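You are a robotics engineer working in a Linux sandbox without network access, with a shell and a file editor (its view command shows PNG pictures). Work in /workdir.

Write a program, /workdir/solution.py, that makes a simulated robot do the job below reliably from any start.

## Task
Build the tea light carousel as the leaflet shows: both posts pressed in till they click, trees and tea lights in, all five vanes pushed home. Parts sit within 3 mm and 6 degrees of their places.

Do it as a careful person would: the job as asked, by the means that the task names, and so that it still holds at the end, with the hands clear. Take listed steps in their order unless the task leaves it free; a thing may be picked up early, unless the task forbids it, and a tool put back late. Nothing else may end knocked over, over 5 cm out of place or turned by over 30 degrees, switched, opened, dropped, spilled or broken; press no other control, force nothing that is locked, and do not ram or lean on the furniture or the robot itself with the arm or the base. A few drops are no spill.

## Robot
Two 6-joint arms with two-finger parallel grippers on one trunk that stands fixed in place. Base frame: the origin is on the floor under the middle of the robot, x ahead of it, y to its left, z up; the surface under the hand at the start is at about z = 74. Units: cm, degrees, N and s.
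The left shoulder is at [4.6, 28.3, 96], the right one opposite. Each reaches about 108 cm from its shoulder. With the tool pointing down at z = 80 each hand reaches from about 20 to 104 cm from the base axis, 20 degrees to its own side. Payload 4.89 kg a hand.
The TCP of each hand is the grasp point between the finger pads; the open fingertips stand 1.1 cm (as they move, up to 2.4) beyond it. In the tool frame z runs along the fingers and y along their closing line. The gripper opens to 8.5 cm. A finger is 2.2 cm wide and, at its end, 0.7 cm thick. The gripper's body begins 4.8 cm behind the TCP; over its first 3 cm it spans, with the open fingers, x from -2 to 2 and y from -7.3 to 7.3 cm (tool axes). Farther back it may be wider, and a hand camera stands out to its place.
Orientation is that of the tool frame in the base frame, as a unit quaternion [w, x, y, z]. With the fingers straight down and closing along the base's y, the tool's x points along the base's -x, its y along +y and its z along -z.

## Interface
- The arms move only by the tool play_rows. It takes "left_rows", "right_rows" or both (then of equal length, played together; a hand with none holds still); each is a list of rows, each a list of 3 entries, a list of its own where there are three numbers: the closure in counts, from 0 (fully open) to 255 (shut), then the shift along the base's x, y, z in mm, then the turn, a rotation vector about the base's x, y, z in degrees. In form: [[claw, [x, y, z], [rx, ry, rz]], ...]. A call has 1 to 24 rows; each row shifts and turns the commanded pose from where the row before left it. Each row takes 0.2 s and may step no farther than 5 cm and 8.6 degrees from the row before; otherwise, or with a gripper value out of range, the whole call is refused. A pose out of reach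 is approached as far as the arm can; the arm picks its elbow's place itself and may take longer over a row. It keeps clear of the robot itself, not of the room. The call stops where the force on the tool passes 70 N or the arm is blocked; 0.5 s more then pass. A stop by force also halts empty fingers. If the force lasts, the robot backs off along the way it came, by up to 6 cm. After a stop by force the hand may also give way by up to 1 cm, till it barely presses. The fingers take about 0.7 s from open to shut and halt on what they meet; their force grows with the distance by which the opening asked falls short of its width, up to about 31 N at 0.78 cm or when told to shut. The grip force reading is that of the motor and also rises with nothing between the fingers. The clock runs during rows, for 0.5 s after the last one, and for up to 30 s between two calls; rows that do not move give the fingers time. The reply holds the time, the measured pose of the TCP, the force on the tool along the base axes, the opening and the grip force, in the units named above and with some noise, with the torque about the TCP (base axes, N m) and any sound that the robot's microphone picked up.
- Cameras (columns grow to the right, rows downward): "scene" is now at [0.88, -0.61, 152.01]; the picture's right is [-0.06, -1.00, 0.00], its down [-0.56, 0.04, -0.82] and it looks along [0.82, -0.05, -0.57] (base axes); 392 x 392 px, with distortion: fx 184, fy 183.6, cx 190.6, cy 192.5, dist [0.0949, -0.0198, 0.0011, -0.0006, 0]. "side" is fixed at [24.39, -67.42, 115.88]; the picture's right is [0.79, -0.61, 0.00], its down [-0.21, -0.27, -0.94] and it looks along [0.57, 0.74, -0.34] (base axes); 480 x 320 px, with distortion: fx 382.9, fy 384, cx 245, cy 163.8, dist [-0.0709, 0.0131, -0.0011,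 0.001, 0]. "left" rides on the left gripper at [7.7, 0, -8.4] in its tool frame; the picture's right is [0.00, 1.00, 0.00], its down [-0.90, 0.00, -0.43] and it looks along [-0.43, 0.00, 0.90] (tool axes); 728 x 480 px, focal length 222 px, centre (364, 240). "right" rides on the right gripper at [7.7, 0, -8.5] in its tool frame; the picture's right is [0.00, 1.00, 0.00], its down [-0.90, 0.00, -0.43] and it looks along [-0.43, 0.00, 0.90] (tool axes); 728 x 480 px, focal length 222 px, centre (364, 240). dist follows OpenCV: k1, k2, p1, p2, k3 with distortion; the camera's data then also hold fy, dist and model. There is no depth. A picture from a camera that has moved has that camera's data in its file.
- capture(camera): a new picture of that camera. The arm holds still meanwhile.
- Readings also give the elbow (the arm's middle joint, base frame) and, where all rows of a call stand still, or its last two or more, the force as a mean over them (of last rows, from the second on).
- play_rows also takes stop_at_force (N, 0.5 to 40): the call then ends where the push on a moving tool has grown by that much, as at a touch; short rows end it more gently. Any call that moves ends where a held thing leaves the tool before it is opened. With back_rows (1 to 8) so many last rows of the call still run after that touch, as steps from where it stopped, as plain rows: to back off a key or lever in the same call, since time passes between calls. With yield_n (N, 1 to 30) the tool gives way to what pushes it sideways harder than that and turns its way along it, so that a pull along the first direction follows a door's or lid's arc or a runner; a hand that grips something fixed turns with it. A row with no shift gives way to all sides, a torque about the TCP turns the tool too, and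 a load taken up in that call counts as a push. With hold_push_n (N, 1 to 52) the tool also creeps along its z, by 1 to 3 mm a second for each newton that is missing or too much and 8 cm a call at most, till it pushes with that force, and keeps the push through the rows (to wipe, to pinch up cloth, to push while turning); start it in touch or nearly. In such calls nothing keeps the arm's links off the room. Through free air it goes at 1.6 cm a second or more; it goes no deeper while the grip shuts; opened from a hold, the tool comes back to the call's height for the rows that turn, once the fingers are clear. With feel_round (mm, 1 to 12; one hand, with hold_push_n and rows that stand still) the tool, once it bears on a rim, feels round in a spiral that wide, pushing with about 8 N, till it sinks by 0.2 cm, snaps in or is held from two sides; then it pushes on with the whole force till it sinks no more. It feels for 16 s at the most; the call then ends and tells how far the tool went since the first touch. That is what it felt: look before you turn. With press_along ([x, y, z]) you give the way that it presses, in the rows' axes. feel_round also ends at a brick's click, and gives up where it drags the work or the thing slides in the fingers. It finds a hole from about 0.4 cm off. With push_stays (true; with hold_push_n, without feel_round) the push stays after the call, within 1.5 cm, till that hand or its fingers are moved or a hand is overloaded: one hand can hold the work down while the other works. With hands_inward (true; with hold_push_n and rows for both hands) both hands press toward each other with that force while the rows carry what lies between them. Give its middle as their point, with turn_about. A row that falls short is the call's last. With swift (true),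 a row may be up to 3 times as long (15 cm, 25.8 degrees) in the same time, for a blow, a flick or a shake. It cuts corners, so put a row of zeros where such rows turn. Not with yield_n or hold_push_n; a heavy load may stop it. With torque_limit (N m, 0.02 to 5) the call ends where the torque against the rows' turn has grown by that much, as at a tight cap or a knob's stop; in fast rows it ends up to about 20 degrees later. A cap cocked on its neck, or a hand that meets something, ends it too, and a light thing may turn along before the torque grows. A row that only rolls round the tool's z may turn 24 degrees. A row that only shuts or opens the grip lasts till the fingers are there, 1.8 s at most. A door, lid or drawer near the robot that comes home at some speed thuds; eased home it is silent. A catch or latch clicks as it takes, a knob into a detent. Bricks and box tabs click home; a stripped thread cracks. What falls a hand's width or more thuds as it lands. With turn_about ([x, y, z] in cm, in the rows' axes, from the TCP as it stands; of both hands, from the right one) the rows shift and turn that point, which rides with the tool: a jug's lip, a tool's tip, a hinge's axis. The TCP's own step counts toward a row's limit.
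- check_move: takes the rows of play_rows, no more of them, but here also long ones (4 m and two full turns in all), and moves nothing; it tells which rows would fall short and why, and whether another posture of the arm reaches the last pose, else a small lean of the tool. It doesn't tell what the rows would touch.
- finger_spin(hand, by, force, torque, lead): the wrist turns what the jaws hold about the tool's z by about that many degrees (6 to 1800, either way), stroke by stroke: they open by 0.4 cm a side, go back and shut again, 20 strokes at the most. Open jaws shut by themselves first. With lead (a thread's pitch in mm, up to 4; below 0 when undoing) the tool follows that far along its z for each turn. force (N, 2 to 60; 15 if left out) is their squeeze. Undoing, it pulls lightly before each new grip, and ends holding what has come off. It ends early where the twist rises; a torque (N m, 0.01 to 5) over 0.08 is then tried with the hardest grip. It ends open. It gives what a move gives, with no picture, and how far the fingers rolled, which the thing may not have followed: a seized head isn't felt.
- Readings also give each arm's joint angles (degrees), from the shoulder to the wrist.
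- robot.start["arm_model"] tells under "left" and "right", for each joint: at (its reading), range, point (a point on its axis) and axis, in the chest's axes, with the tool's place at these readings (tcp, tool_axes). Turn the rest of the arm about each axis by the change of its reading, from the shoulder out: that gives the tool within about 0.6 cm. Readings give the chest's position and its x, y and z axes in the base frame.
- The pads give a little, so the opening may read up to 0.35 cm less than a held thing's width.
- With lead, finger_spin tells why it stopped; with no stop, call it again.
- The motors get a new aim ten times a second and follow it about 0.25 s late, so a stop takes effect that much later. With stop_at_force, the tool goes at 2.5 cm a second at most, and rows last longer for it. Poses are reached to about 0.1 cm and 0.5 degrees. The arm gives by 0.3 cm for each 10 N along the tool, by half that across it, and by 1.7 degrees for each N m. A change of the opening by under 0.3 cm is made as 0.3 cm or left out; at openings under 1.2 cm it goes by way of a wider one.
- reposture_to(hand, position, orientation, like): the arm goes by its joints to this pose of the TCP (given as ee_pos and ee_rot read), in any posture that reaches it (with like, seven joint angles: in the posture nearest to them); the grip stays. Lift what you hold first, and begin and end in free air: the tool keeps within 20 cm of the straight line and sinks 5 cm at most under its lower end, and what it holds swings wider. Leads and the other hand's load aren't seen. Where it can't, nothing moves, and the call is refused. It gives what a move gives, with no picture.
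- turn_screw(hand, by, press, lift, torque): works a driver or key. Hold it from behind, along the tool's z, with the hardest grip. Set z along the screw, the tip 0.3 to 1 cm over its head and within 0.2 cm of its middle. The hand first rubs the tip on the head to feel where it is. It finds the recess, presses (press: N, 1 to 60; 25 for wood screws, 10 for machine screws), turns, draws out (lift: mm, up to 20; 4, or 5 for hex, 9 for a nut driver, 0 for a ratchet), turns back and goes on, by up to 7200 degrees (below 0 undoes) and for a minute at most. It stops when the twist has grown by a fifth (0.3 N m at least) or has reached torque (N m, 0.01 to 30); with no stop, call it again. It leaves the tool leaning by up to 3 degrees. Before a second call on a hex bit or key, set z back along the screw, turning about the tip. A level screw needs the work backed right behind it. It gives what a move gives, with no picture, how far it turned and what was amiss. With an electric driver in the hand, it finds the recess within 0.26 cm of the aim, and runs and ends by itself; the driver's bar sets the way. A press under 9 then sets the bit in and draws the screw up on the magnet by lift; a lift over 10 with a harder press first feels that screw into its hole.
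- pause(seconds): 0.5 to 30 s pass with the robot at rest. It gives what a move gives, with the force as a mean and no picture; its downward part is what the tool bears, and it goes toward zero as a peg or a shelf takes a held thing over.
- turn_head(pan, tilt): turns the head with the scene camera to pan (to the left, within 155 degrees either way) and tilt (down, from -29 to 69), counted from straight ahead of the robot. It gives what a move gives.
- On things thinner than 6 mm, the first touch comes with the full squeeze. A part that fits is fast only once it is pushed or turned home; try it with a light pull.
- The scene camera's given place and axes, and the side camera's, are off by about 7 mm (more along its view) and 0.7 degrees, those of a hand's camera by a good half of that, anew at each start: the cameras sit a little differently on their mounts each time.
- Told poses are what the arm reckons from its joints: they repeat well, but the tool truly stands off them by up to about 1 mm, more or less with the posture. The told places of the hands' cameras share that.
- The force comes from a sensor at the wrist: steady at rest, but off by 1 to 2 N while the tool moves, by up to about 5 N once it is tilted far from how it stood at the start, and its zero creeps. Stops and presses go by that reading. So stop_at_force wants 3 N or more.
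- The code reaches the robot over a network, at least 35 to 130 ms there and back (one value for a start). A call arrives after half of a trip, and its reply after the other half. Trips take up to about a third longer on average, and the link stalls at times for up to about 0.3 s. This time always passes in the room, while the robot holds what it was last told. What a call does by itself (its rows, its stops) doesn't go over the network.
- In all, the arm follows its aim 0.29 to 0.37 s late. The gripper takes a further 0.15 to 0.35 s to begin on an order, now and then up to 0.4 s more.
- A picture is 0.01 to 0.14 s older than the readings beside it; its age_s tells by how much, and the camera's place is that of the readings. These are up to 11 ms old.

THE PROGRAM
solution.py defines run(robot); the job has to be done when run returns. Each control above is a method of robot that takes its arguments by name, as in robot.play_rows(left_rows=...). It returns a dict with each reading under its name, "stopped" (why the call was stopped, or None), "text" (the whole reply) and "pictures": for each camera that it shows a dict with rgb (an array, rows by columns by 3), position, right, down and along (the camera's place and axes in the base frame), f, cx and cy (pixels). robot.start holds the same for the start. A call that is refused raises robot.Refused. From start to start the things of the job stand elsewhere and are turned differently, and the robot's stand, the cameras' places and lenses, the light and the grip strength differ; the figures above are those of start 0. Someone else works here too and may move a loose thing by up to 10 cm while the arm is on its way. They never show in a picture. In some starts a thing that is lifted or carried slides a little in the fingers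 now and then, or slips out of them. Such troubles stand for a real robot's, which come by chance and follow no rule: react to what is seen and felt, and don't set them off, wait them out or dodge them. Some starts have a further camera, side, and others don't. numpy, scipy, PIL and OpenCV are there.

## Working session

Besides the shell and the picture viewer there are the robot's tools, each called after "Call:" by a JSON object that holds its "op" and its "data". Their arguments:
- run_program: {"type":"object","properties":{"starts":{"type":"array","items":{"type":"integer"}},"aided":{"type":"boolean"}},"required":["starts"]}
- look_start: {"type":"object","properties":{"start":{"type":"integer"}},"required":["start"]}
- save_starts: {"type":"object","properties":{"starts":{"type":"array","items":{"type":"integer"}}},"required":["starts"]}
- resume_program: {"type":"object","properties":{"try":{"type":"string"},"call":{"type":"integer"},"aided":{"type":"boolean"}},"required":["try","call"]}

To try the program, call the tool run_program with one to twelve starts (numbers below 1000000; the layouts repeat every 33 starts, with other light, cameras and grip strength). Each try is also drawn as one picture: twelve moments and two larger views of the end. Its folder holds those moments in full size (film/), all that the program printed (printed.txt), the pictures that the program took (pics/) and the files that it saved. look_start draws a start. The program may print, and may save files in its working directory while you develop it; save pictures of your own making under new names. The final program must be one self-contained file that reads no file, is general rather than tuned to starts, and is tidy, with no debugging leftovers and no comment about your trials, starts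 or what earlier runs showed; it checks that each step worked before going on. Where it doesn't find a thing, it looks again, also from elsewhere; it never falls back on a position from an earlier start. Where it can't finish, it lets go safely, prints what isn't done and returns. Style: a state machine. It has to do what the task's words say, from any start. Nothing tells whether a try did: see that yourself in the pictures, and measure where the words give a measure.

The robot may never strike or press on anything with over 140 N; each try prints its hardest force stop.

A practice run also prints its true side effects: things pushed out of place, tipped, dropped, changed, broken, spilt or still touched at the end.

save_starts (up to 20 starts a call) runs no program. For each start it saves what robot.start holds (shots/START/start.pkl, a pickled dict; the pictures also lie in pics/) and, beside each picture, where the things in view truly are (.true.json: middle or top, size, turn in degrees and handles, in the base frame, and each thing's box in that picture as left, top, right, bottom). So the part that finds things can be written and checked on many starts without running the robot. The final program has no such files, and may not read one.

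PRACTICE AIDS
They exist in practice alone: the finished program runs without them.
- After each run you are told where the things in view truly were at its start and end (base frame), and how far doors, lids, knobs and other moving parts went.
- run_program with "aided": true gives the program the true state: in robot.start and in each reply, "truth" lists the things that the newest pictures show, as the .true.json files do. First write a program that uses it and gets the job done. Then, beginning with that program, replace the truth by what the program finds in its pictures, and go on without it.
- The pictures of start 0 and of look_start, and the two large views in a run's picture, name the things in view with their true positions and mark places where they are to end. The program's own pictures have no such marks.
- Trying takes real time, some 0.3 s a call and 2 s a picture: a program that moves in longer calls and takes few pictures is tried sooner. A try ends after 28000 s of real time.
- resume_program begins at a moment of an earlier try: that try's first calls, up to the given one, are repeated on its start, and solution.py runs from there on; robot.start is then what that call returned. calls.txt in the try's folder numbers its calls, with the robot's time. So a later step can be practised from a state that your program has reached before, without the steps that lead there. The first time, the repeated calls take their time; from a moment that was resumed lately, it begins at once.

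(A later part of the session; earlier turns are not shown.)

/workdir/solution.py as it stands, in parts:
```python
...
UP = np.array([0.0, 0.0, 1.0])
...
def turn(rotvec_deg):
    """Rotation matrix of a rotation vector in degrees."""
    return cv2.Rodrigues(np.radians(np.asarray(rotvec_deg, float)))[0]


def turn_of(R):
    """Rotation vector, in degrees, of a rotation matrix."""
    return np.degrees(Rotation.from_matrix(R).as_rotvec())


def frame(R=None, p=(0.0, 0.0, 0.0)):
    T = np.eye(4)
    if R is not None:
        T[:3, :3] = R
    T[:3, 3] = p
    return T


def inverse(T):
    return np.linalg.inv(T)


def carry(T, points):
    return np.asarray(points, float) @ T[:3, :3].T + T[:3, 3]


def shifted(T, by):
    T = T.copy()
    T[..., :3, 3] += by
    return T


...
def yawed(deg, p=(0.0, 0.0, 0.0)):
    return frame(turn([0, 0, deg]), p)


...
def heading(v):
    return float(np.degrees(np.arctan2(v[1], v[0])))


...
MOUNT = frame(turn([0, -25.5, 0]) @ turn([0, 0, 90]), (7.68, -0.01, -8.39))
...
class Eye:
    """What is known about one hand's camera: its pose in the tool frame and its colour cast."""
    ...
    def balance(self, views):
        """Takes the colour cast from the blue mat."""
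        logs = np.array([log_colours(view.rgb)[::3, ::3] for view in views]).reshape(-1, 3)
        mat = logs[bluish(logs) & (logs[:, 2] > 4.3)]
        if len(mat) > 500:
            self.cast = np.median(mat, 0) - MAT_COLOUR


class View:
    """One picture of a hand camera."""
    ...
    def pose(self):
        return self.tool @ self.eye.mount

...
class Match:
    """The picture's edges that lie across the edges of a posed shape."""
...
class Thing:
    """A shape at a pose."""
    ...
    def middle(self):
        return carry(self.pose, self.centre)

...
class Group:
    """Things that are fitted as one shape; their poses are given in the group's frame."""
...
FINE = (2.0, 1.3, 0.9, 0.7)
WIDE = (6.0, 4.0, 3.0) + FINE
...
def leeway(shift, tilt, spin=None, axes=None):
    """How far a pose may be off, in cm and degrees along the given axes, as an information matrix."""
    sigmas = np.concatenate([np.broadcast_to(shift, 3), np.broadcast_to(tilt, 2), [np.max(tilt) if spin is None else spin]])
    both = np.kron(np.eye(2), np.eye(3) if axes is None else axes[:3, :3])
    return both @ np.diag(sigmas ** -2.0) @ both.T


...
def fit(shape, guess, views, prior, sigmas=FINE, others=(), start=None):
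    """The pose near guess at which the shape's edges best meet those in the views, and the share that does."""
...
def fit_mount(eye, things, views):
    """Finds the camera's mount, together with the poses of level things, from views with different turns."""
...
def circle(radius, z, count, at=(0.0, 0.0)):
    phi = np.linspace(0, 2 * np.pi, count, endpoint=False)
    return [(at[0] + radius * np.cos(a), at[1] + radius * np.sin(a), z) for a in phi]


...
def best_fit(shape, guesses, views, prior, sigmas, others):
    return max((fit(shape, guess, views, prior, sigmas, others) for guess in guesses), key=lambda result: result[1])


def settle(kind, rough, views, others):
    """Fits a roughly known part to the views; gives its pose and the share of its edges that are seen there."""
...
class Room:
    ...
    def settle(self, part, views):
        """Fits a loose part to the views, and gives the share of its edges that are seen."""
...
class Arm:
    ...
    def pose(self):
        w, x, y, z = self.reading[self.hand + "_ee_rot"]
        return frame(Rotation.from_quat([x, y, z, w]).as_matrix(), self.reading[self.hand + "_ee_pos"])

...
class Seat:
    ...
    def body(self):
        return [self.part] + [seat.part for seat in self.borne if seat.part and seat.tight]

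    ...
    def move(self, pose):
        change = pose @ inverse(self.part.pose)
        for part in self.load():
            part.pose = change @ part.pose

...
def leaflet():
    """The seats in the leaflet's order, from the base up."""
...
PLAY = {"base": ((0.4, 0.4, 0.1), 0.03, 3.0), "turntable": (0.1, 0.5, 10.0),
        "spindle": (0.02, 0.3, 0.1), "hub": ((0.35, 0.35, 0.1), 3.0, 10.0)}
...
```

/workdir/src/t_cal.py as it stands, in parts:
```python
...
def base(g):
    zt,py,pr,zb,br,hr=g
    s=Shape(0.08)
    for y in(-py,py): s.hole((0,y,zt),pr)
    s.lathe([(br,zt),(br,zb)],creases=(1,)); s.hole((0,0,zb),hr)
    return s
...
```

View /workdir/runs/064_start3019/film.png

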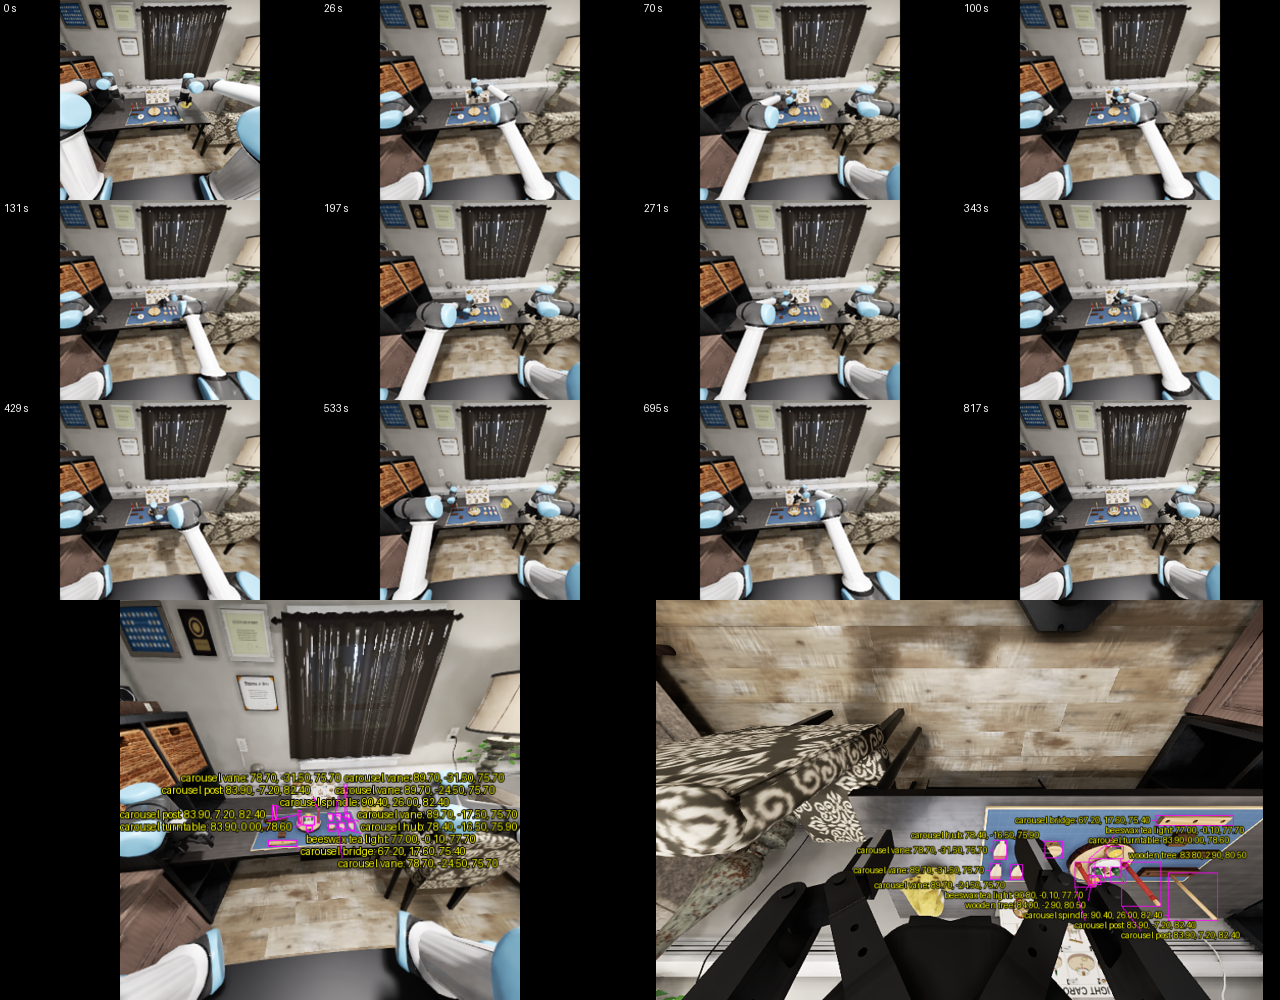

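```bash
cd /workdir/runs/064_start3019; cat pics/333_right.json | cut -c1-700; echo; sed -n 296,435p calls.txt | awk '{printf "%s:%s:%s ", $1,$2,substr($4,1,1)}'; python3 -c "
import cv2,numpy as np
fs=['324','326','330','333','339','409']
im=[cv2.imread('pics/%s_right.png'%f) for f in fs]
cv2.imwrite('/tmp/m.png',np.vstack([np.hstack(im[i:i+2]) for i in (0,2,4)]))
"
```

```text
{"position": [83.75, -10.47, 95.5], "right": [-1.0, 0.0017, -0.0013], "down": [-0.0002, 0.5695, 0.822], "along": [0.0022, 0.822, -0.5695], "f": 222.5, "cx": 364.0, "cy": 240.0, "age_s": 0.031}

296:613.1:p 297:614.9:p 298:616.2:p 299:616.4:c 300:618.4:p 301:619.7:p 302:621.0:p 303:622.8:p 304:624.2:p 305:624.3:c 306:626.3:p 307:627.7:p 308:629.1:p 309:630.4:p 310:632.2:p 311:633.6:p 312:633.7:c 313:635.8:p 314:637.1:p 315:638.5:p 316:640.3:p 317:641.9:p 318:641.9:c 319:644.0:p 320:645.4:p 321:646.7:p 322:648.5:p 323:649.9:p 324:650.0:c 325:652.0:p 326:653.4:p 327:654.7:p 328:656.5:p 329:657.9:p 330:658.0:c 331:660.0:p 332:661.4:p 333:662.7:p 334:664.5:p 335:665.9:p 336:666.0:c 337:668.1:p 338:669.4:p 339:670.8:p 340:672.6:p 341:674.0:p 342:674.1:c 343:676.1:p 344:677.5:p 345:678.9:p 346:680.7:p 347:682.1:p 348:682.2:c 349:684.3:p 350:685.7:p 351:687.0:p 352:688.8:p 353:690.1:p 354:690.2:c 355:692.3:p 356:693.6:p 357:694.9:p 358:696.8:p 359:698.1:p 360:698.2:c 361:700.3:p 362:701.6:p 363:703.0:p 364:704.8:p 365:706.2:p 366:706.3:c 367:708.2:p 368:709.5:p 369:711.3:p 370:712.7:p 371:712.8:c 372:715.1:p 373:716.4:p 374:717.7:p 375:719.5:p 376:721.1:p 377:721.2:c 378:723.2:p 379:725.7:p 380:727.7:p 381:729.9:p 382:731.2:p 383:731.4:c 384:733.5:p 385:734.9:p 386:736.2:p 387:738.0:p 388:739.6:p 389:739.7:c 390:741.8:p 391:743.1:p 392:744.4:p 393:746.2:p 394:747.8:p 395:747.9:c 396:750.0:p 397:751.4:p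 398:752.7:p 399:754.5:p 400:755.9:p 401:756.0:c 402:758.0:p 403:759.3:p 404:760.7:p 405:762.5:p 406:763.9:p 407:764.0:c 408:766.3:p 409:767.7:p 410:769.5:p 411:771.1:p 412:771.2:c 413:773.5:p 414:774.8:p 415:776.1:p 416:777.9:p 417:779.5:p 418:779.6:c 419:781.8:p 420:783.1:p 421:784.4:p 422:786.2:p 423:787.8:p 424:787.9:c 425:790.0:p 426:791.3:p 427:792.7:p 428:794.5:p 429:798.0:p 430:803.5:p 431:807.4:p 432:808.3:p 433:809.9:p 434:812.1:p 435:816.7:p 
```

View /tmp/m.png

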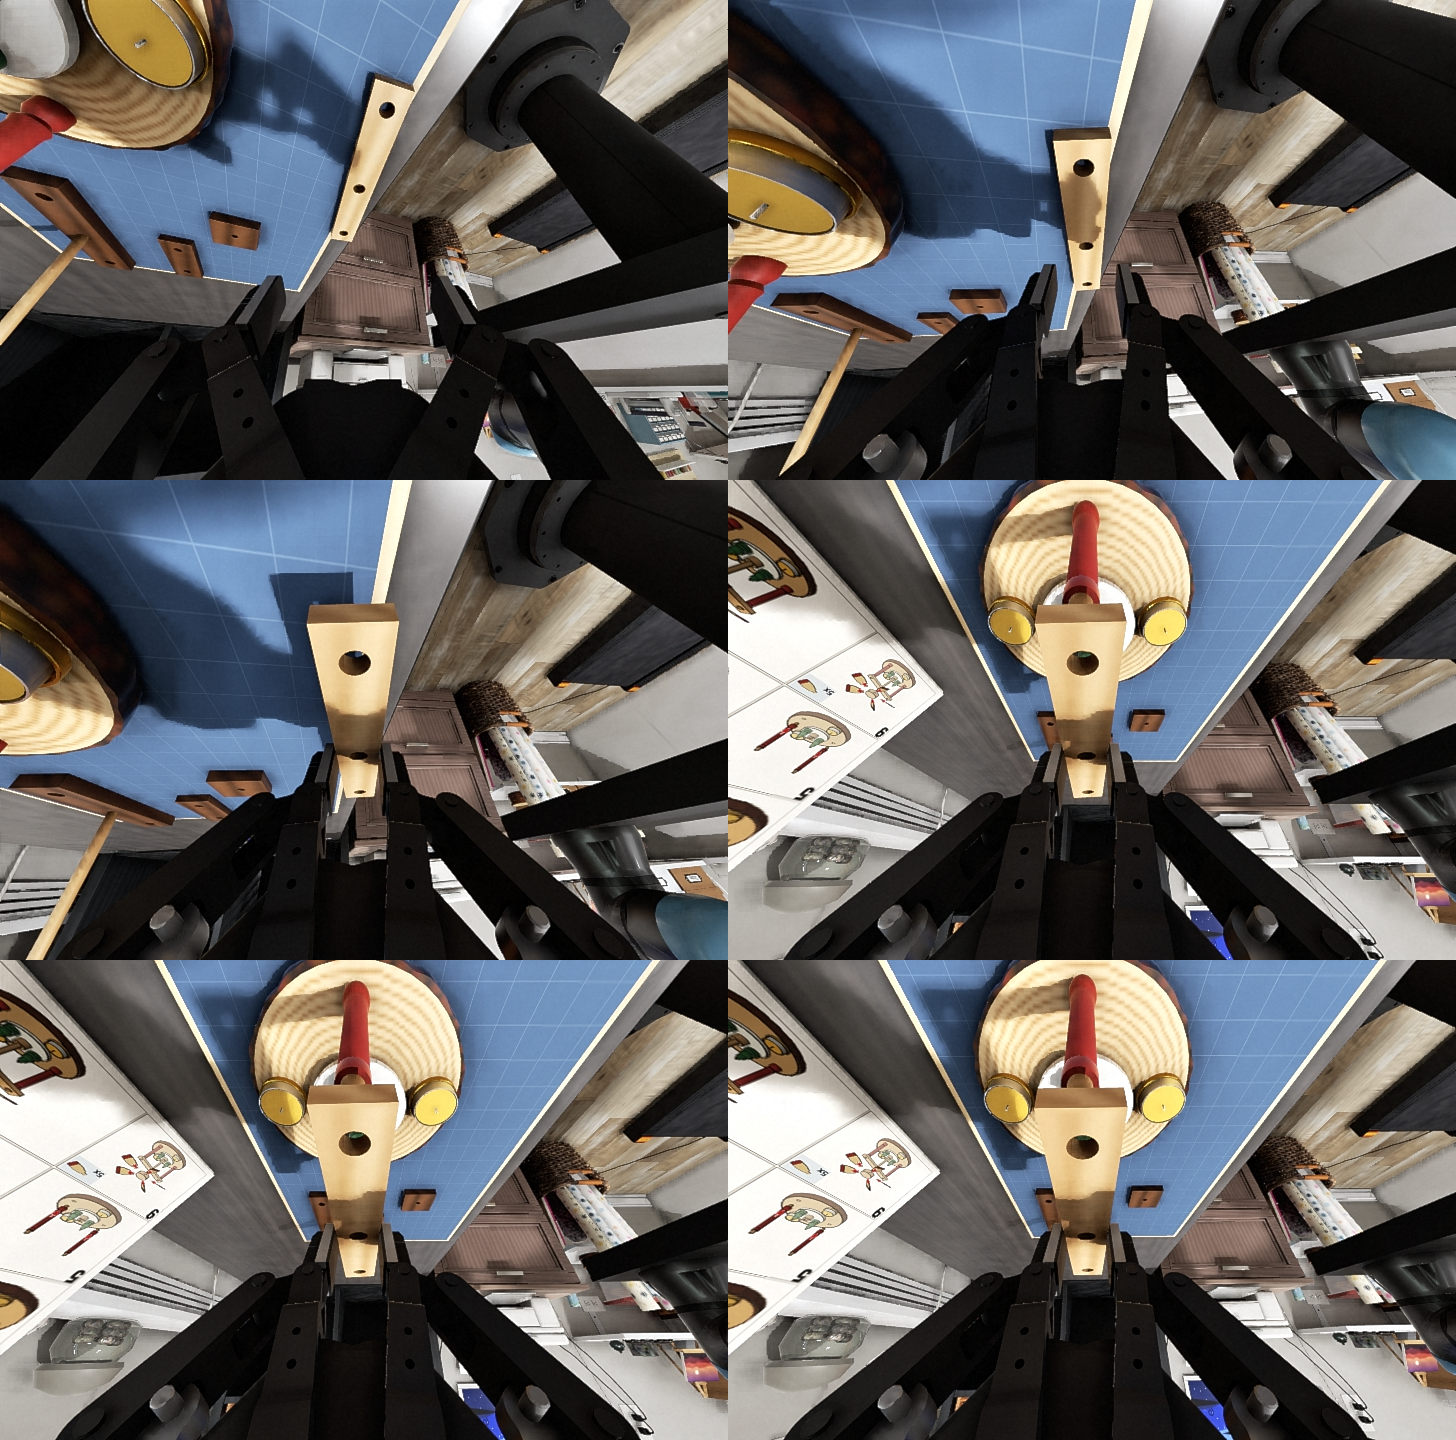

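```bash
cd /workdir/src; sed -n 1,62p c_view.py; grep -n "def fit_mount" -A30 c_view.py d_find.py | cut -d- -f3- | head -50; grep -n "def look" -A32 f_arm.py; ls ../runs/064_start3019/pics | grep png | sed 's/.png//; s/_right/r/; s/_left/l/' | tr '\n' ' '; grep -n "POST_PEG\|POST_SHOULDER" b_shapes.py | head -4; sed -n 192,206p b_shapes.py
```

```text
# --------------------------------------------------------------------------- pictures and fitting

MOUNT = frame(turn([0, -25.5, 0]) @ turn([0, 0, 90]), (7.68, -0.01, -8.39))
MAT_COLOUR = np.log([90.0, 120.0, 165.0])


def log_colours(rgb):
    return np.log(cv2.GaussianBlur(rgb.astype(np.float32), (0, 0), 0.7) + 6)


def bluish(logs):
    return (logs[..., 2] - logs[..., 0] > 0.3) & (logs[..., 2] - logs[..., 1] > 0.08)


class Eye:
    """What is known about one hand's camera: its pose in the tool frame and its colour cast."""

    def __init__(self):
        self.mount = MOUNT.copy()
        self.cast = np.zeros(3)

    def balance(self, views):
        """Takes the colour cast from the blue mat."""
        logs = np.array([log_colours(view.rgb)[::3, ::3] for view in views]).reshape(-1, 3)
        mat = logs[bluish(logs) & (logs[:, 2] > 4.3)]
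        if len(mat) > 500:
            self.cast = np.median(mat, 0) - MAT_COLOUR


class View:
    """One picture of a hand camera."""

    def __init__(self, picture, eye, width):
        axes = np.column_stack([picture[axis] for axis in ("right", "down", "along")])
        camera = frame(Rotation.from_matrix(axes).as_matrix(), picture["position"])
        self.eye, self.tool, self.width = eye, camera @ inverse(MOUNT), width
        self.f, self.centre = picture["f"], np.array([picture["cx"], picture["cy"]]) - 0.5
        self.rgb = picture["rgb"].astype(np.float32)

    @cached_property
    def paints(self):
        """Each pixel's colour class."""
        red, green, blue = np.moveaxis(log_colours(self.rgb) - self.eye.cast, -1, 0)
        a, b = red - green, blue - green
        rules = {BLUE: (b - a > 0.36) & (b > 0.14),
                 GREEN: (a < -0.17) & (b < -0.04),
                 RED: (a > 0.22) & (b > -0.35 * a),
                 YELLOW: (b < -0.3) & (b < -0.12 - 2.3 * a),
                 BROWN: (a > 0.11 - 0.5 * b) & (a > 0.13),
                 WOOD: (b - a < -0.055) & (green > 4.1),
                 WHITE: green > 4.9}
        paints = np.select(list(rules.values()), list(rules), DULL).astype(np.uint8)
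        rows, columns = np.mgrid[0:paints.shape[0]:4, 0:paints.shape[1]:4] + 1.5
        far = self.pose[:3, 3] + 30 * self.rays(np.column_stack([columns.ravel(), rows.ravel()]))
        hidden = ~self.shows(far).reshape(rows.shape)
        paints[np.kron(hidden, np.ones((4, 4), bool))[:paints.shape[0], :paints.shape[1]]] = UNSEEN
        return paints

    def overlook(self, board, things):
        """Blanks out the board's wooden rim and some known things, so that they don't pass for the spindle."""
        rows, columns = np.nonzero(self.paints == WOOD)
c_view.py:255:def fit_mount(eye, things, views):
    """Finds the camera's mount, together with the poses of level things, from views with different turns."""
    first, guesses = eye.mount.copy(), [thing.pose for thing in things]
    size = 6 * (len(things) + 1)
    for sigma in (7.0, 5.0, 4.0, 3.0, 2.0, 1.5, 1.0, 0.8):
        matches = [(i, Match(thing.shape, thing.pose, view, 2.5 * sigma + 1)) for i, thing in enumerate(things) for view in views]
        for _ in range(3):
            normal, pull = np.zeros((size, size)), np.zeros(size)
            back = inverse(eye.mount) @ first
            offs = [np.concatenate([back[:3, 3], turn_of(back[:3, :3])])]
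            offs += [np.concatenate([g[:3, 3] - t.pose[:3, 3], turn_of(g[:3, :3] @ t.pose[:3, :3].T)]) for g, t in zip(guesses, things)]
            for k, off in enumerate(offs):
                prior = leeway(1.0, 0.03, 3.0) if k else leeway(0.6, 0.6)
                normal[6 * k:6 * k + 6, 6 * k:6 * k + 6] = prior
                pull[6 * k:6 * k + 6] = prior @ off
            for i, match in matches:
                if match.count:
                    gaps, by_pose, by_mount = equations(match, things[i].pose, sigma)
                    slopes = np.zeros((len(gaps), size))
                    slopes[:, :6], slopes[:, 6 * i + 6:6 * i + 12] = by_mount, by_pose
                    normal += slopes.T @ slopes
                    pull += slopes.T @ gaps
            step = np.linalg.solve(normal, pull).reshape(-1, 6)
            eye.mount = eye.mount @ frame(turn(step[0, 3:]), step[0, :3])
            for thing, change in zip(things, step[1:]):
                thing.pose = nudged(thing.pose, change)
    return min(np.mean(match.residuals(things[0].pose, 0.7)[1]) if match.count else 0.0 for i, match in matches if i == 0)

225:    def look(self, spots, distance, count=2, skip=(), slant=38.0, rolling=False):
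226-        """Pictures of some spots from about that distance and slant, each from another side."""
227-        middle = spots.mean(0)
228-        ahead = heading(middle - self.kinematics.shoulder)
229-        turns = np.array([tool_turn(ahead + yaw, pitch, roll) for yaw in range(-75, 76, 25)
230-                          for pitch in range(0, 61, 15) for roll in (0, -75, 75, -150, 150)])
231-        ranges = np.repeat(distance * np.array([1.0, 1.25, 1.6]), len(turns))
232-        turns = np.tile(turns, (3, 1, 1))
233-        sights = turns @ turn([0, 6 if self.held else -11, 0])[:, 2]    # past the fingers, or past what they hold
234-        eyes = middle - ranges[:, None] * sights
235-        poses = np.array([frame(R, eye - R @ MOUNT[:3, 3]) for R, eye in zip(turns, eyes)])
236-        width = self.width if self.held else FULL_WIDTH
237-        q, reach, gaps = self.judge(poses, width, load=self.held)
238-        lines = spots[:, None, None] + np.arange(1.0, 12.0, 0.8)[:, None] * unit(eyes - spots[:, None])[:, :, None]
239-        hidden = np.mean(self.room.gaps(lines, 0.0, [*skip, self.held]).min(0) < 0.25, 0)
240-        cost = 3 * (ranges / distance - 1) + 5 * hidden + np.abs(np.degrees(np.arccos(-sights[:, 2])) - slant) / 30
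241-        cost[(reach < 0.8) | (gaps.min(0) < 2.2)] = np.inf
242-        if not self.held:
243-            self.set_fingers(width)
244-        views = []
245-        for _ in range(count + 6):
246-            best = np.argmin(cost + np.abs(q - self.kinematics.solve(self.aim)[0]).sum(1) / 300)
247-            if len(views) == count or np.isinf(cost[best]):
248-                break
249-            if self.travel(poses[best]):
250-                if not self.held and self.width < width - 0.3:
251-                    self.grip(width)
252-                views.append(self.picture())
253-                cost += 3 * np.exp(-np.degrees(np.arccos(np.clip(sights @ sights[best], -1, 1))) / 30)
254-                cost += 4 * rolling * np.exp(-np.abs(q[:, 5] - q[best, 5]) / 50)
255-            cost[best] = np.inf
256-        return views
000l 000r 000_scene 000_side 005l 009r 011r 013r 016r 018r 020r 023r 027l 029l 031l 034l 036l 038l 041l 045l 049l 053l 057l 063r 068r 072r 076r 079r 083l 086l 088l 090l 093l 097l 101l 109l 111l 114l 116l 118l 122l 124l 128l 132l 135l 141l 143l 145l 147l 150l 152l 154l 159l 162l 165l 171l 173l 178r 181r 183r 185r 187r 192r 195r 209r 211r 213r 215r 218r 220r 222r 226r 229r 236r 251r 253r 257l 260l 262l 264l 266l 270l 273l 288l 290l 293l 295l 297l 301l 304l 317r 319r 321r 324r 326r 330r 333r 339r 345r 353r 359r 365r 371r 378r 384r 390r 396r 403r 409r 414r 420r 426r 433r 439r 445r 451r 456r 463r 469r 150:TREE_PEG, POST_PEG, POST_SHOULDER, POST_LENGTH = 0.7, 1.2, 12.2, 13.4
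193:    shape = Shape(0.15, True).lathe([(0.35, 0), (0.45, 0.12), (0.45, POST_PEG), (0.87, POST_PEG), (0.87, 2.05), (0.6, 2.5),
194:                                     (0.69, 2.8), (0.69, 11.2), (0.6, 11.4), (0.78, 11.9), (0.78, POST_SHOULDER),
195:                                     (0.47, POST_SHOULDER), (0.47, 13.1), (0.3, POST_LENGTH)])
def post_shape():
    shape = Shape(0.15, True).lathe([(0.35, 0), (0.45, 0.12), (0.45, POST_PEG), (0.87, POST_PEG), (0.87, 2.05), (0.6, 2.5),
                                     (0.69, 2.8), (0.69, 11.2), (0.6, 11.4), (0.78, 11.9), (0.78, POST_SHOULDER),
                                     (0.47, POST_SHOULDER), (0.47, 13.1), (0.3, POST_LENGTH)])
    return shape.block(0, POST_LENGTH, 0.47).block(POST_PEG, 2.4, 0.88).block(2.4, POST_SHOULDER, 0.76)


def bridge_shape():
    """x runs along the bar."""
    shape = Shape(0.2).prism([(-8.7, -1.3), (8.7, -1.3), (8.7, 1.3), (-8.7, 1.3)], 0, BRIDGE_THICKNESS)
    shape.spacing = 0.08
    for x, radius in ((-POST_SPAN, 0.5), (0, 0.58), (POST_SPAN, 0.5)):
        shape.hole((x, 0, BRIDGE_THICKNESS), radius)
    return shape.block(0, BRIDGE_THICKNESS, half=(8.7, 1.3))
```

```bash
cd /workdir/runs/064_start3013; ls pics | grep png | sed 's/.png//; s/_right/r/; s/_left/l/' | tr '\n' ' ' | cut -c1-900; echo; awk '{printf "%s:%s:%s ", $1,$2,substr($4,1,1)}' calls.txt | cut -d' ' -f 270-345; cd ../064_start3016; ls pics | grep png | sed 's/.png//; s/_right/r/; s/_left/l/' | tr '\n' ' ' | cut -d' ' -f 110-
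```

```text
000l 000r 000_scene 000_side 005l 008r 011r 013r 015r 018r 020r 022r 026l 029l 031l 033l 036l 038l 041l 046l 052l 056l 059l 063r 067r 072r 076r 079r 082r 084r 086r 089r 091r 096r 099r 107r 110r 114l 116l 119l 121l 123l 128l 131l 135l 140l 142l 146r 148r 150r 153r 155r 159r 163r 166r 171r 174r 176r 178r 180r 183r 185r 189r 193r 206r 209r 211r 213r 215r 217r 220r 224r 227r 240r 242r 246l 249l 251l 253l 255l 260l 263l 276l 278l 280l 282l 287l 291l 294l 309r 312r 314r 316r 318r 323r 326r 333r 335r 339l 342l 344l 347l 349l 353l 360l 362l 364l 366l 368l 370l 372l 374l 378r 380r 383r 385r 387r 389r 391r 394r 396r 398r 400r 402r 405l 407l 409l 411l 413l 415l 419r 421r 423r 425r 427r 429r 431r 433r 435r 437r 442l 444l 446l 448l 450l 452l 455l 457l 459l 461l 463l 465l 468r 470r 472r 474r 476r 478r 481r 483r 485r 487r 489r 491r 494l 496l 498l 500l 502l 504l 507l 509l 511l 513l 515l 517l 520r 522r 5

270:553.4:p 271:554.6:p 272:554.7:c 273:557.6:p 274:557.7:c 275:561.1:p 276:561.2:c 277:563.0:p 278:563.1:c 279:565.9:p 280:567.5:p 281:569.6:p 282:569.6:c 283:572.9:p 284:574.6:p 285:574.6:c 286:576.5:p 287:579.7:p 288:580.5:p 289:582.0:p 290:583.8:p 291:585.5:p 292:585.5:c 293:588.6:p 294:588.7:c 295:594.7:p 296:600.0:p 297:600.2:c 298:605.3:p 299:606.6:p 300:606.6:c 301:609.8:p 302:609.9:c 303:615.3:p 304:616.2:p 305:616.2:c 306:619.3:p 307:619.3:c 308:622.3:p 309:624.0:p 310:626.0:p 311:626.1:c 312:629.0:p 313:629.8:p 314:631.5:p 315:633.3:p 316:635.8:p 317:635.9:c 318:639.2:p 319:639.2:c 320:644.1:p 321:644.1:c 322:646.2:p 323:646.3:c 324:648.4:p 325:648.4:c 326:650.3:p 327:650.3:c 328:652.4:p 329:652.5:c 330:654.0:p 331:654.0:c 332:658.9:p 333:662.0:p 334:663.3:p 335:663.3:c 336:665.4:p 337:665.4:c 338:667.5:p 339:667.6:c 340:669.7:p 341:669.7:c 342:671.8:p 343:671.9:c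 344:674.0:p 345:674.0:c
216r 219r 221r 223r 225r 229r 233r 241r 256r 258r 262l 264l 266l 268l 270l 275l 278l 284l 290l 302l 304l 306l 310l 312l 316l 319l 331l 333l 335l 337l 341l 346l 349l 355l 362l 365l 367l 369l 371l 373l 375l 379l 382l 392l 394l 397r 399r 402r 404r 406r 410r 413r 420r 422r 424r 427r 429r 431r 433r 437r 440r 473r 475r 477r 480r 482r 484r 486r 490r 493r 525r 527r 529r 531r 534r 536r 538r 542r 545r 556r 558r 561r 570r 572r 575r 609r 611r 613r 615r 617r 619r 621r 623r 626r 631r 634r 663r 665r 668r 670r 672r 675r 677r 682r 685r 691r 693r 696r 703r 705r 708r 714r 716r 719r 725r 727r 731r 738r 747r 749r 751r 753r 756r 758r 760r 762r 765r 767r 769r 771r 773r 775r 778l 780l 782l 784l 786l 788l 809l 811l 813l 816l 818l 820l 823l 825l 827l 829l 831l 833l 836r 838r 840r 842r 844r 846r 861r 863r 877r 879r 881r 883r 885r 897r 899r 939l 941l 976l 978l 980l 982l 984l 986l 
```

```bash
cd /workdir/src; cat > o_lib.py <<'EOF'
import sys,pickle,json,glob,numpy as np
exec(open('/workdir/solution.py').read().split('# ---- development wrapper')[0])
np.set_printoptions(suppress=True,precision=2,linewidth=200)
def load(run,n,eye,width=8.5):
    f=glob.glob('/workdir/runs/%s/pics/%03d_*t.png'%(run,n))[0]; d=json.load(open(f[:-4]+'.json')); d['rgb']=cv2.imread(f)[:,:,::-1]; v=View(d,eye,width); v.n=n; return v
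def calib(run,ns,survey,xy):
    eye=Eye(); eye.balance([load(run,n,eye) for n in survey]); base=Thing('base',frame(None,(*xy,77.0)))
    base.pose[2,3]+=76.3-base.middle[2]; s=fit_mount(eye,[base],[load(run,n,eye) for n in ns]); print('mount',(inverse(MOUNT)@eye.mount)[:3,3],turn_of((inverse(MOUNT)@eye.mount)[:3,:3]),'s%.2f'%s,base.middle,'y%.2f'%heading(base.pose[:3,0])); return eye,base
def show(tag,T,s,mid=None): print(tag,'s%.2f'%s,T[:3,3] if mid is None else carry(T,mid),'rot',turn_of(T[:3,:3]@turn([0,0,-90*round(heading(T[:3,0])/90)])))
def draw(v,things):
    im=v.rgb[:,:,::-1].astype(np.uint8).copy(); im=cv2.resize(im,None,fx=2,fy=2,interpolation=cv2.INTER_CUBIC)
    for t in things:
        m=Match(t.shape,t.pose,v,3.0)
        for p in v.pixels(carry(t.pose,m.points))[0] if hasattr(m,'points') else []: cv2.circle(im,(int(2*p[0]+1),int(2*p[1]+1)),1,(255,0,255),-1)
    return im
EOF
cat > o_19.py <<'EOF'
exec(open('o_lib.py').read())
R='064_start3019'; eye,base=calib(R,[63,68,72,76,79],[9,11,13,16,18,20,23],(83.9,0))
seats=leaflet(); seats[0].part=base
for s in seats[1:8]: s.part=Thing(s.kind,s.goal)
parts=[s.part for s in seats[:8]]; body=seats[0].body()
G=lambda: Group([Thing(p.kind,inverse(base.pose)@p.pose) for p in body]); oth=[p for p in parts if p not in body]
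V=[load(R,n,eye) for n in (317,319)]
T,s=best_fit(G(),[base.pose],V,leeway(*PLAY['base']),WIDE,oth); show('aim',T,s); seats[0].move(T); aimed=T
for p in body[1:]: show(' post',*fit(p.shape,p.pose,V,leeway((0.2,0.2,0.2),1.0),WIDE[1:],[q for q in parts if q is not p]),(0,0,13.4))
br=Thing('bridge',yawed(-81,(63.9,6.2,74.9))); V=[load(R,n,eye) for n in (321,324)]
T,s=settle('bridge',br.pose,V,parts); show('find',T,s); print(heading(T[:3,0])); br.pose=T
V.append(load(R,326,eye,3.7)); T,s=fit(br.shape,br.pose,V,leeway(0.1,1.0),FINE,parts); show('pick',T,s); print(heading(T[:3,0]))
v=load(R,330,eye,2.6); tool0=shifted(v.tool,-2.5*UP); ih=inverse(tool0)@T; print('in hand',ih[:3,3],turn_of(ih[:3,:3]))
for n in (330,333,339,345,353,359,365,371,378,384,390,396,403,409,414,420,426,433,439,445,451,456,463,469):
    v=load(R,n,eye,2.6); P,s=fit(br.shape,v.tool@ih,[v],leeway(0.25,2.0),WIDE[1:],parts); h=inverse(ih)@inverse(v.tool)@P
    seats[0].move(aimed); br.pose=P; B,sb=best_fit(G(),[base.pose],[v],leeway((0.1,0.1,0.008),0.15,0.5),WIDE[2:],oth+[br])
    rel=inverse(B@seats[8].place)@P
    print(n,'tool',v.tool[:3,3],'s%.2f'%s,'slip',h[:3,3],turn_of(h[:3,:3]),'| base s%.2f'%sb,B[:3,3],'y%.1f'%heading(B[:3,0]),'| rel',rel[:3,3],turn_of(rel[:3,:3]@turn([0,0,-180*round(heading(rel[:3,0])/180)])))
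EOF
python3 o_19.py
```

```text
mount [ 0.35  0.03 -1.73] [-0.12  0.09 -0.13] s0.83 [83.83 -0.05 76.34] y0.02
aim s0.84 [83.83 -0.07 76.92] rot [-0.01  0.01 -0.17]
 post s0.82 [83.83 -7.28 89.14] rot [ 0.02  0.1  -0.17]
 post s0.87 [83.9   7.17 89.1 ] rot [-0.12  0.23 -0.17]
find s0.87 [63.76  6.12 74.84] rot [-0.35  4.3   8.87]
-81.12831261399334
pick s0.86 [63.76  6.13 74.85] rot [-0.41  3.85  8.86]
-81.13011093786714
in hand [ 1.09 -0.09  2.04] [-173.81    0.7    46.33]
330 tool [63.85  6.07 79.67] s0.82 slip [ 0.03 -0.08 -0.01] [ 1.72  0.03 -0.43] | base s0.57 [83.74 -0.09 76.92] y-0.1 | rel [  6.14  20.06 -10.55] [2.15 0.23 8.57]
333 tool [83.76  0.36 92.03] s0.76 slip [ 0.03 -0.08  0.  ] [ 1.77  0.05 -0.45] | base s0.78 [83.86 -0.08 76.92] y-0.2 | rel [0.5  0.08 1.8 ] [-2.08  0.08  0.04]
339 tool [83.79  0.31 92.01] s0.76 slip [ 0.04 -0.08  0.  ] [ 1.56 -0.19 -0.48] | base s0.78 [83.85 -0.08 76.92] y-0.1 | rel [0.37 0.07 1.79] [-1.37 -0.14 -0.06]
345 tool [83.81  0.36 92.01] s0.77 slip [ 0.04 -0.08  0.01] [ 1.63 -0.23 -0.49] | base s0.81 [83.84 -0.1  76.92] y-0.1 | rel [0.5  0.05 1.79] [-1.49  0.17 -0.07]
353 tool [83.83  0.26 92.03] s0.76 slip [ 0.04 -0.08  0.01] [ 1.18 -0.67 -0.51] | base s0.80 [83.85 -0.09 76.92] y-0.2 | rel [0.38 0.03 1.8 ] [-1.07  0.48  0.01]
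359 tool [83.81  0.35 92.  ] s0.76 slip [ 0.04 -0.08  0.01] [ 1.24 -0.75 -0.51] | base s0.78 [83.89 -0.09 76.92] y-0.2 | rel [0.51 0.09 1.78] [-1.14  0.19  0.08]
365 tool [83.86  0.36 92.04] s0.76 slip [ 0.04 -0.08  0.01] [ 1.2  -0.78 -0.53] | base s0.77 [83.88 -0.1  76.92] y-0.1 | rel [0.56 0.03 1.82] [-1.11  0.32 -0.08]
371 tool [83.87  0.25 92.04] s0.76 slip [ 0.05 -0.09  0.01] [ 0.82 -1.22 -0.5 ] | base s0.78 [83.87 -0.08 76.92] y-0.1 | rel [0.4  0.02 1.82] [-0.76  0.1  -0.04]
378 tool [83.87  0.35 92.02] s0.76 slip [ 0.05 -0.09  0.01] [ 1.14 -1.25 -0.5 ] | base s0.77 [83.87 -0.09 76.92] y-0.1 | rel [0.51 0.   1.8 ] [-1.02  0.11 -0.08]
384 tool [83.83  0.27 92.02] s0.75 slip [ 0.04 -0.08  0.01] [ 1.07 -1.25 -0.51] | base s0.76 [83.85 -0.07 76.92] y-0.1 | rel [0.41 0.06 1.8 ] [-0.51  0.05 -0.04]
390 tool [83.8   0.33 92.04] s0.76 slip [ 0.04 -0.08  0.01] [ 1.27 -1.24 -0.52] | base s0.78 [83.86 -0.1  76.92] y-0.1 | rel [0.5  0.07 1.82] [-1.19  0.11 -0.01]
396 tool [83.83  0.36 92.01] s0.76 slip [ 0.05 -0.08  0.01] [ 0.93 -1.28 -0.52] | base s0.76 [83.85 -0.09 76.92] y-0.1 | rel [0.54 0.05 1.79] [-0.32  0.17 -0.03]
403 tool [83.8   0.28 92.05] s0.76 slip [ 0.04 -0.09  0.01] [ 0.87 -1.29 -0.51] | base s0.78 [83.87 -0.08 76.92] y-0.2 | rel [0.45 0.09 1.83] [-0.83  0.1   0.08]
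409 tool [83.78  0.32 92.04] s0.74 slip [ 0.04 -0.09  0.01] [ 0.65 -1.34 -0.51] | base s0.76 [83.87 -0.09 76.92] y-0.2 | rel [0.51 0.12 1.82] [-0.09  0.13  0.12]
414 tool [83.87  0.21 91.98] s0.75 slip [ 0.04 -0.09  0.01] [ 0.68 -1.35 -0.5 ] | base s0.79 [83.87 -0.11 76.92] y-0.2 | rel [0.38 0.03 1.76] [-0.1   0.04  0.05]
420 tool [83.82  0.35 91.98] s0.75 slip [ 0.04 -0.09  0.02] [ 0.71 -1.4  -0.51] | base s0.76 [83.87 -0.1  76.92] y-0.1 | rel [0.55 0.08 1.77] [-0.11  0.22 -0.01]
426 tool [83.83  0.27 92.02] s0.75 slip [ 0.04 -0.09  0.02] [ 0.7  -1.39 -0.49] | base s0.78 [83.87 -0.08 76.92] y-0.2 | rel [0.45 0.06 1.81] [-0.64  0.21  0.07]
433 tool [83.83  0.36 91.96] s0.75 slip [ 0.04 -0.09  0.02] [ 0.63 -1.41 -0.51] | base s0.76 [83.85 -0.08 76.92] y-0.2 | rel [0.53 0.04 1.75] [0.02 0.15 0.04]
439 tool [83.82  0.25 91.95] s0.75 slip [ 0.05 -0.09  0.02] [ 0.76 -1.73 -0.48] | base s0.78 [83.87 -0.11 76.92] y-0.1 | rel [0.42 0.07 1.74] [-0.4   0.26  0.03]
445 tool [83.81  0.26 91.99] s0.71 slip [-0.   -0.09  0.09] [ 0.93 -0.69 -0.42] | base s0.77 [83.85 -0.09 76.92] y-0.2 | rel [0.49 0.07 1.85] [-0.6  -0.94  0.06]
451 tool [83.83  0.3  92.06] s0.72 slip [-0.   -0.1   0.12] [ 0.25 -0.6  -0.41] | base s0.77 [83.87 -0.09 76.92] y-0.1 | rel [0.51 0.09 1.96] [ 0.05 -1.09  0.07]
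456 tool [83.89  0.34 91.96] s0.71 slip [ 0.   -0.11  0.14] [ 0.45 -0.6  -0.36] | base s0.78 [83.87 -0.09 76.92] y-0.2 | rel [0.55 0.03 1.87] [-0.14 -1.07  0.14]
463 tool [83.89  0.32 92.06] s0.76 slip [ 0.05 -0.09  0.02] [ 0.88 -1.85 -0.47] | base s0.79 [83.86 -0.1  76.92] y-0.1 | rel [ 0.5  -0.    1.84] [-0.56  0.21  0.02]
469 tool [83.88  0.35 92.04] s0.76 slip [ 0.05 -0.09  0.01] [ 0.85 -1.87 -0.47] | base s0.77 [83.86 -0.07 76.92] y-0.2 | rel [ 0.53 -0.01  1.82] [-0.51  0.16  0.06]
```

```bash
cd /workdir/src; cat > o_19b.py <<'EOF'
exec(open('o_lib.py').read())
R='064_start3019'
el,base=calib(R,[41,45,49,53,57],[27,29,31,34,36,38],(83.9,0))
eye=Eye(); eye.balance([load(R,n,eye) for n in [9,11,13,16,18,20,23]]); V=[load(R,n,eye) for n in (63,68,72,76,79)]
for v in V: print(v.n,v.pose[:3,3],v.pose[:3,2],v.pose[:3,0])
def out(tag,b,s): print(tag,(inverse(MOUNT)@eye.mount)[:3,3],turn_of((inverse(MOUNT)@eye.mount)[:3,:3]),'s%.2f'%s,b.middle,[round(fit(b.shape,b.pose,[v],leeway(.001,.001),(0.7,))[1],2) for v in V])
for d in [(0,0,0),(0.1,0,0),(0,0.1,0),(0,0,0.1),(0,0,-0.1),(0,0,0.3),(0,0,-0.3),(0,0,-0.6),(-0.2,0.1,-0.2)]:
    b=Thing('base',shifted(base.pose,d)); eye.mount=MOUNT.copy(); out(str(d),b,fit_mount(eye,[b],V)); out('   again',b,fit_mount(eye,[b],V))
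EOF
python3 o_19b.py; grep -n "def equations" -B48 -A22 c_view.py | cut -d- -f2- | cut -c1-170
```

```text
mount [0.3  0.01 0.41] [-0.2  -0.32  0.35] s0.83 [83.91 -0.05 76.31] y-0.26
63 [79.52 -6.06 92.97] [ 0.39  0.52 -0.76] [-0.8  0.6 -0. ]
68 [79.71  8.67 91.68] [ 0.07 -0.68 -0.73] [ 0.76 -0.43  0.48]
72 [88.87 -8.36 91.63] [-0.53  0.44 -0.72] [-0.07 -0.87 -0.48]
76 [70.69  5.3  87.11] [ 0.87 -0.35 -0.34] [ 0.38  0.93 -0.  ]
79 [ 87.67 -15.99  83.13] [-0.22  0.97 -0.08] [-0.97 -0.23  0.  ]
(0, 0, 0) [ 0.35  0.03 -1.73] [-0.12  0.09 -0.13] s0.83 [83.83 -0.05 76.34] [0.86, 0.87, 0.88, 0.83, 0.86]
   again [ 0.34  0.03 -1.73] [-0.13  0.12 -0.16] s0.83 [83.83 -0.05 76.34] [0.86, 0.87, 0.88, 0.83, 0.86]
(0.1, 0, 0) [ 0.34  0.03 -1.73] [-0.13  0.1  -0.14] s0.83 [83.83 -0.05 76.34] [0.86, 0.87, 0.88, 0.83, 0.86]
   again [ 0.34  0.03 -1.73] [-0.13  0.12 -0.17] s0.83 [83.83 -0.05 76.34] [0.86, 0.87, 0.88, 0.83, 0.86]
(0, 0.1, 0) [ 0.35  0.03 -1.73] [-0.12  0.09 -0.13] s0.83 [83.83 -0.05 76.34] [0.86, 0.87, 0.88, 0.83, 0.86]
   again [ 0.34  0.03 -1.73] [-0.13  0.12 -0.16] s0.83 [83.83 -0.05 76.34] [0.86, 0.87, 0.88, 0.83, 0.86]
(0, 0, 0.1) [ 0.35  0.03 -1.73] [-0.12  0.09 -0.13] s0.83 [83.83 -0.05 76.34] [0.86, 0.87, 0.88, 0.83, 0.86]
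   again [ 0.34  0.03 -1.73] [-0.13  0.12 -0.16] s0.83 [83.83 -0.05 76.34] [0.86, 0.87, 0.88, 0.83, 0.86]
(0, 0, -0.1) [ 0.35  0.03 -1.73] [-0.12  0.09 -0.13] s0.83 [83.83 -0.05 76.34] [0.86, 0.87, 0.88, 0.83, 0.86]
   again [ 0.34  0.03 -1.73] [-0.13  0.12 -0.16] s0.83 [83.83 -0.05 76.34] [0.86, 0.87, 0.88, 0.83, 0.86]
(0, 0, 0.3) [ 0.35  0.03 -1.73] [-0.12  0.09 -0.13] s0.83 [83.83 -0.05 76.34] [0.86, 0.87, 0.88, 0.83, 0.86]
   again [ 0.34  0.03 -1.73] [-0.13  0.12 -0.16] s0.83 [83.83 -0.05 76.34] [0.86, 0.87, 0.88, 0.83, 0.86]
(0, 0, -0.3) [ 0.35  0.03 -1.73] [-0.12  0.09 -0.13] s0.83 [83.83 -0.05 76.34] [0.86, 0.87, 0.88, 0.83, 0.86]
   again [ 0.34  0.03 -1.73] [-0.13  0.12 -0.16] s0.83 [83.83 -0.05 76.34] [0.86, 0.87, 0.88, 0.83, 0.86]
(0, 0, -0.6) [ 0.35  0.03 -1.73] [-0.12  0.09 -0.13] s0.83 [83.83 -0.05 76.34] [0.86, 0.87, 0.88, 0.83, 0.86]
   again [ 0.34  0.03 -1.73] [-0.13  0.12 -0.16] s0.83 [83.83 -0.05 76.34] [0.86, 0.87, 0.88, 0.83, 0.86]
(-0.2, 0.1, -0.2) [ 0.35  0.03 -1.73] [-0.12  0.09 -0.13] s0.83 [83.83 -0.05 76.34] [0.86, 0.87, 0.88, 0.83, 0.86]
   again [ 0.34  0.03 -1.73] [-0.13  0.12 -0.16] s0.83 [83.83 -0.05 76.34] [0.86, 0.87, 0.88, 0.83, 0.86]
        sight = unit(eye - points)
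        radius = np.linalg.norm(self.half)
        depth = np.sum((self.middle - points) * sight, 1)
        hidden = (np.linalg.norm(self.middle - points - depth[:, None] * sight, axis=1) < radius) & (depth > -radius)
        steps = np.maximum(depth[hidden, None] + np.arange(-radius, radius, 0.2), 0.15)
        rays = points[hidden, None] + steps[..., None] * sight[hidden, None]
        hidden[hidden] = (self.clearance(rays, cap=0.2) < 0.02).any(1)
        return hidden


class Group:
    """Things that are fitted as one shape; their poses are given in the group's frame."""

    is_round = False

    def __init__(self, members):
        self.members = members

    def seen_from(self, eye):
        found = []
        for thing in self.members:
            points, tangents, outward, kinds = thing.shape.seen_from(carry(inverse(thing.pose), eye))
            points, R = carry(thing.pose, points), thing.pose[:3, :3]
            keep = np.ones(len(points), bool)
            for other in self.members:
                if other is not thing:
                    keep[keep] = ~other.hides(eye, points[keep])
            found.append((points[keep], tangents[keep] @ R.T, outward[keep] @ R.T, kinds[keep]))
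        return [np.concatenate(column) for column in zip(*found)]


FINE = (2.0, 1.3, 0.9, 0.7)
WIDE = (6.0, 4.0, 3.0) + FINE
PIXEL_NOISE = 1.5


def nudged(pose, step):
    """The pose shifted by step[:3] and turned about its origin by step[3:]."""
    return frame(turn(step[3:6]) @ pose[:3, :3], pose[:3, 3] + step[:3])


def leeway(shift, tilt, spin=None, axes=None):
    """How far a pose may be off, in cm and degrees along the given axes, as an information matrix."""
    sigmas = np.concatenate([np.broadcast_to(shift, 3), np.broadcast_to(tilt, 2), [np.max(tilt) if spin is None else spin]])
    both = np.kron(np.eye(2), np.eye(3) if axes is None else axes[:3, :3])
    return both @ np.diag(sigmas ** -2.0) @ both.T


224:def equations(match, pose, sigma):
    """Weighted pixel gaps, and their slopes by the pose and by the camera's mount."""
    gaps, weights, local, slope = match.residuals(pose, sigma)
    root = np.sqrt(weights) / max(PIXEL_NOISE, sigma)
    world = slope @ match.view.pose[:3, :3].T
    by_pose = np.hstack([world, np.radians(np.cross(match.points @ pose[:3, :3].T, world))])
    by_mount = -np.hstack([slope, np.radians(np.cross(local, slope))])
    return gaps * root, by_pose * root[:, None], by_mount * root[:, None]


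def fit(shape, guess, views, prior, sigmas=FINE, others=(), start=None):
    """The pose near guess at which the shape's edges best meet those in the views, and the share that does."""
    pose = guess if start is None else start
    if shape.is_round:    # its turn about its own axis cannot be seen
        prior = prior + leeway(np.inf, np.inf, 0.1, guess)
    for sigma in sigmas:
        matches = [m for m in (Match(shape, pose, view, 2.5 * sigma + 1, others) for view in views) if m.count]
        if not matches:
            return pose, 0.0
        for _ in range(3):
            off = np.concatenate([guess[:3, 3] - pose[:3, 3], turn_of(guess[:3, :3] @ pose[:3, :3].T)])
            normal, pull = prior.copy(), prior @ off
            for match in matches:
```

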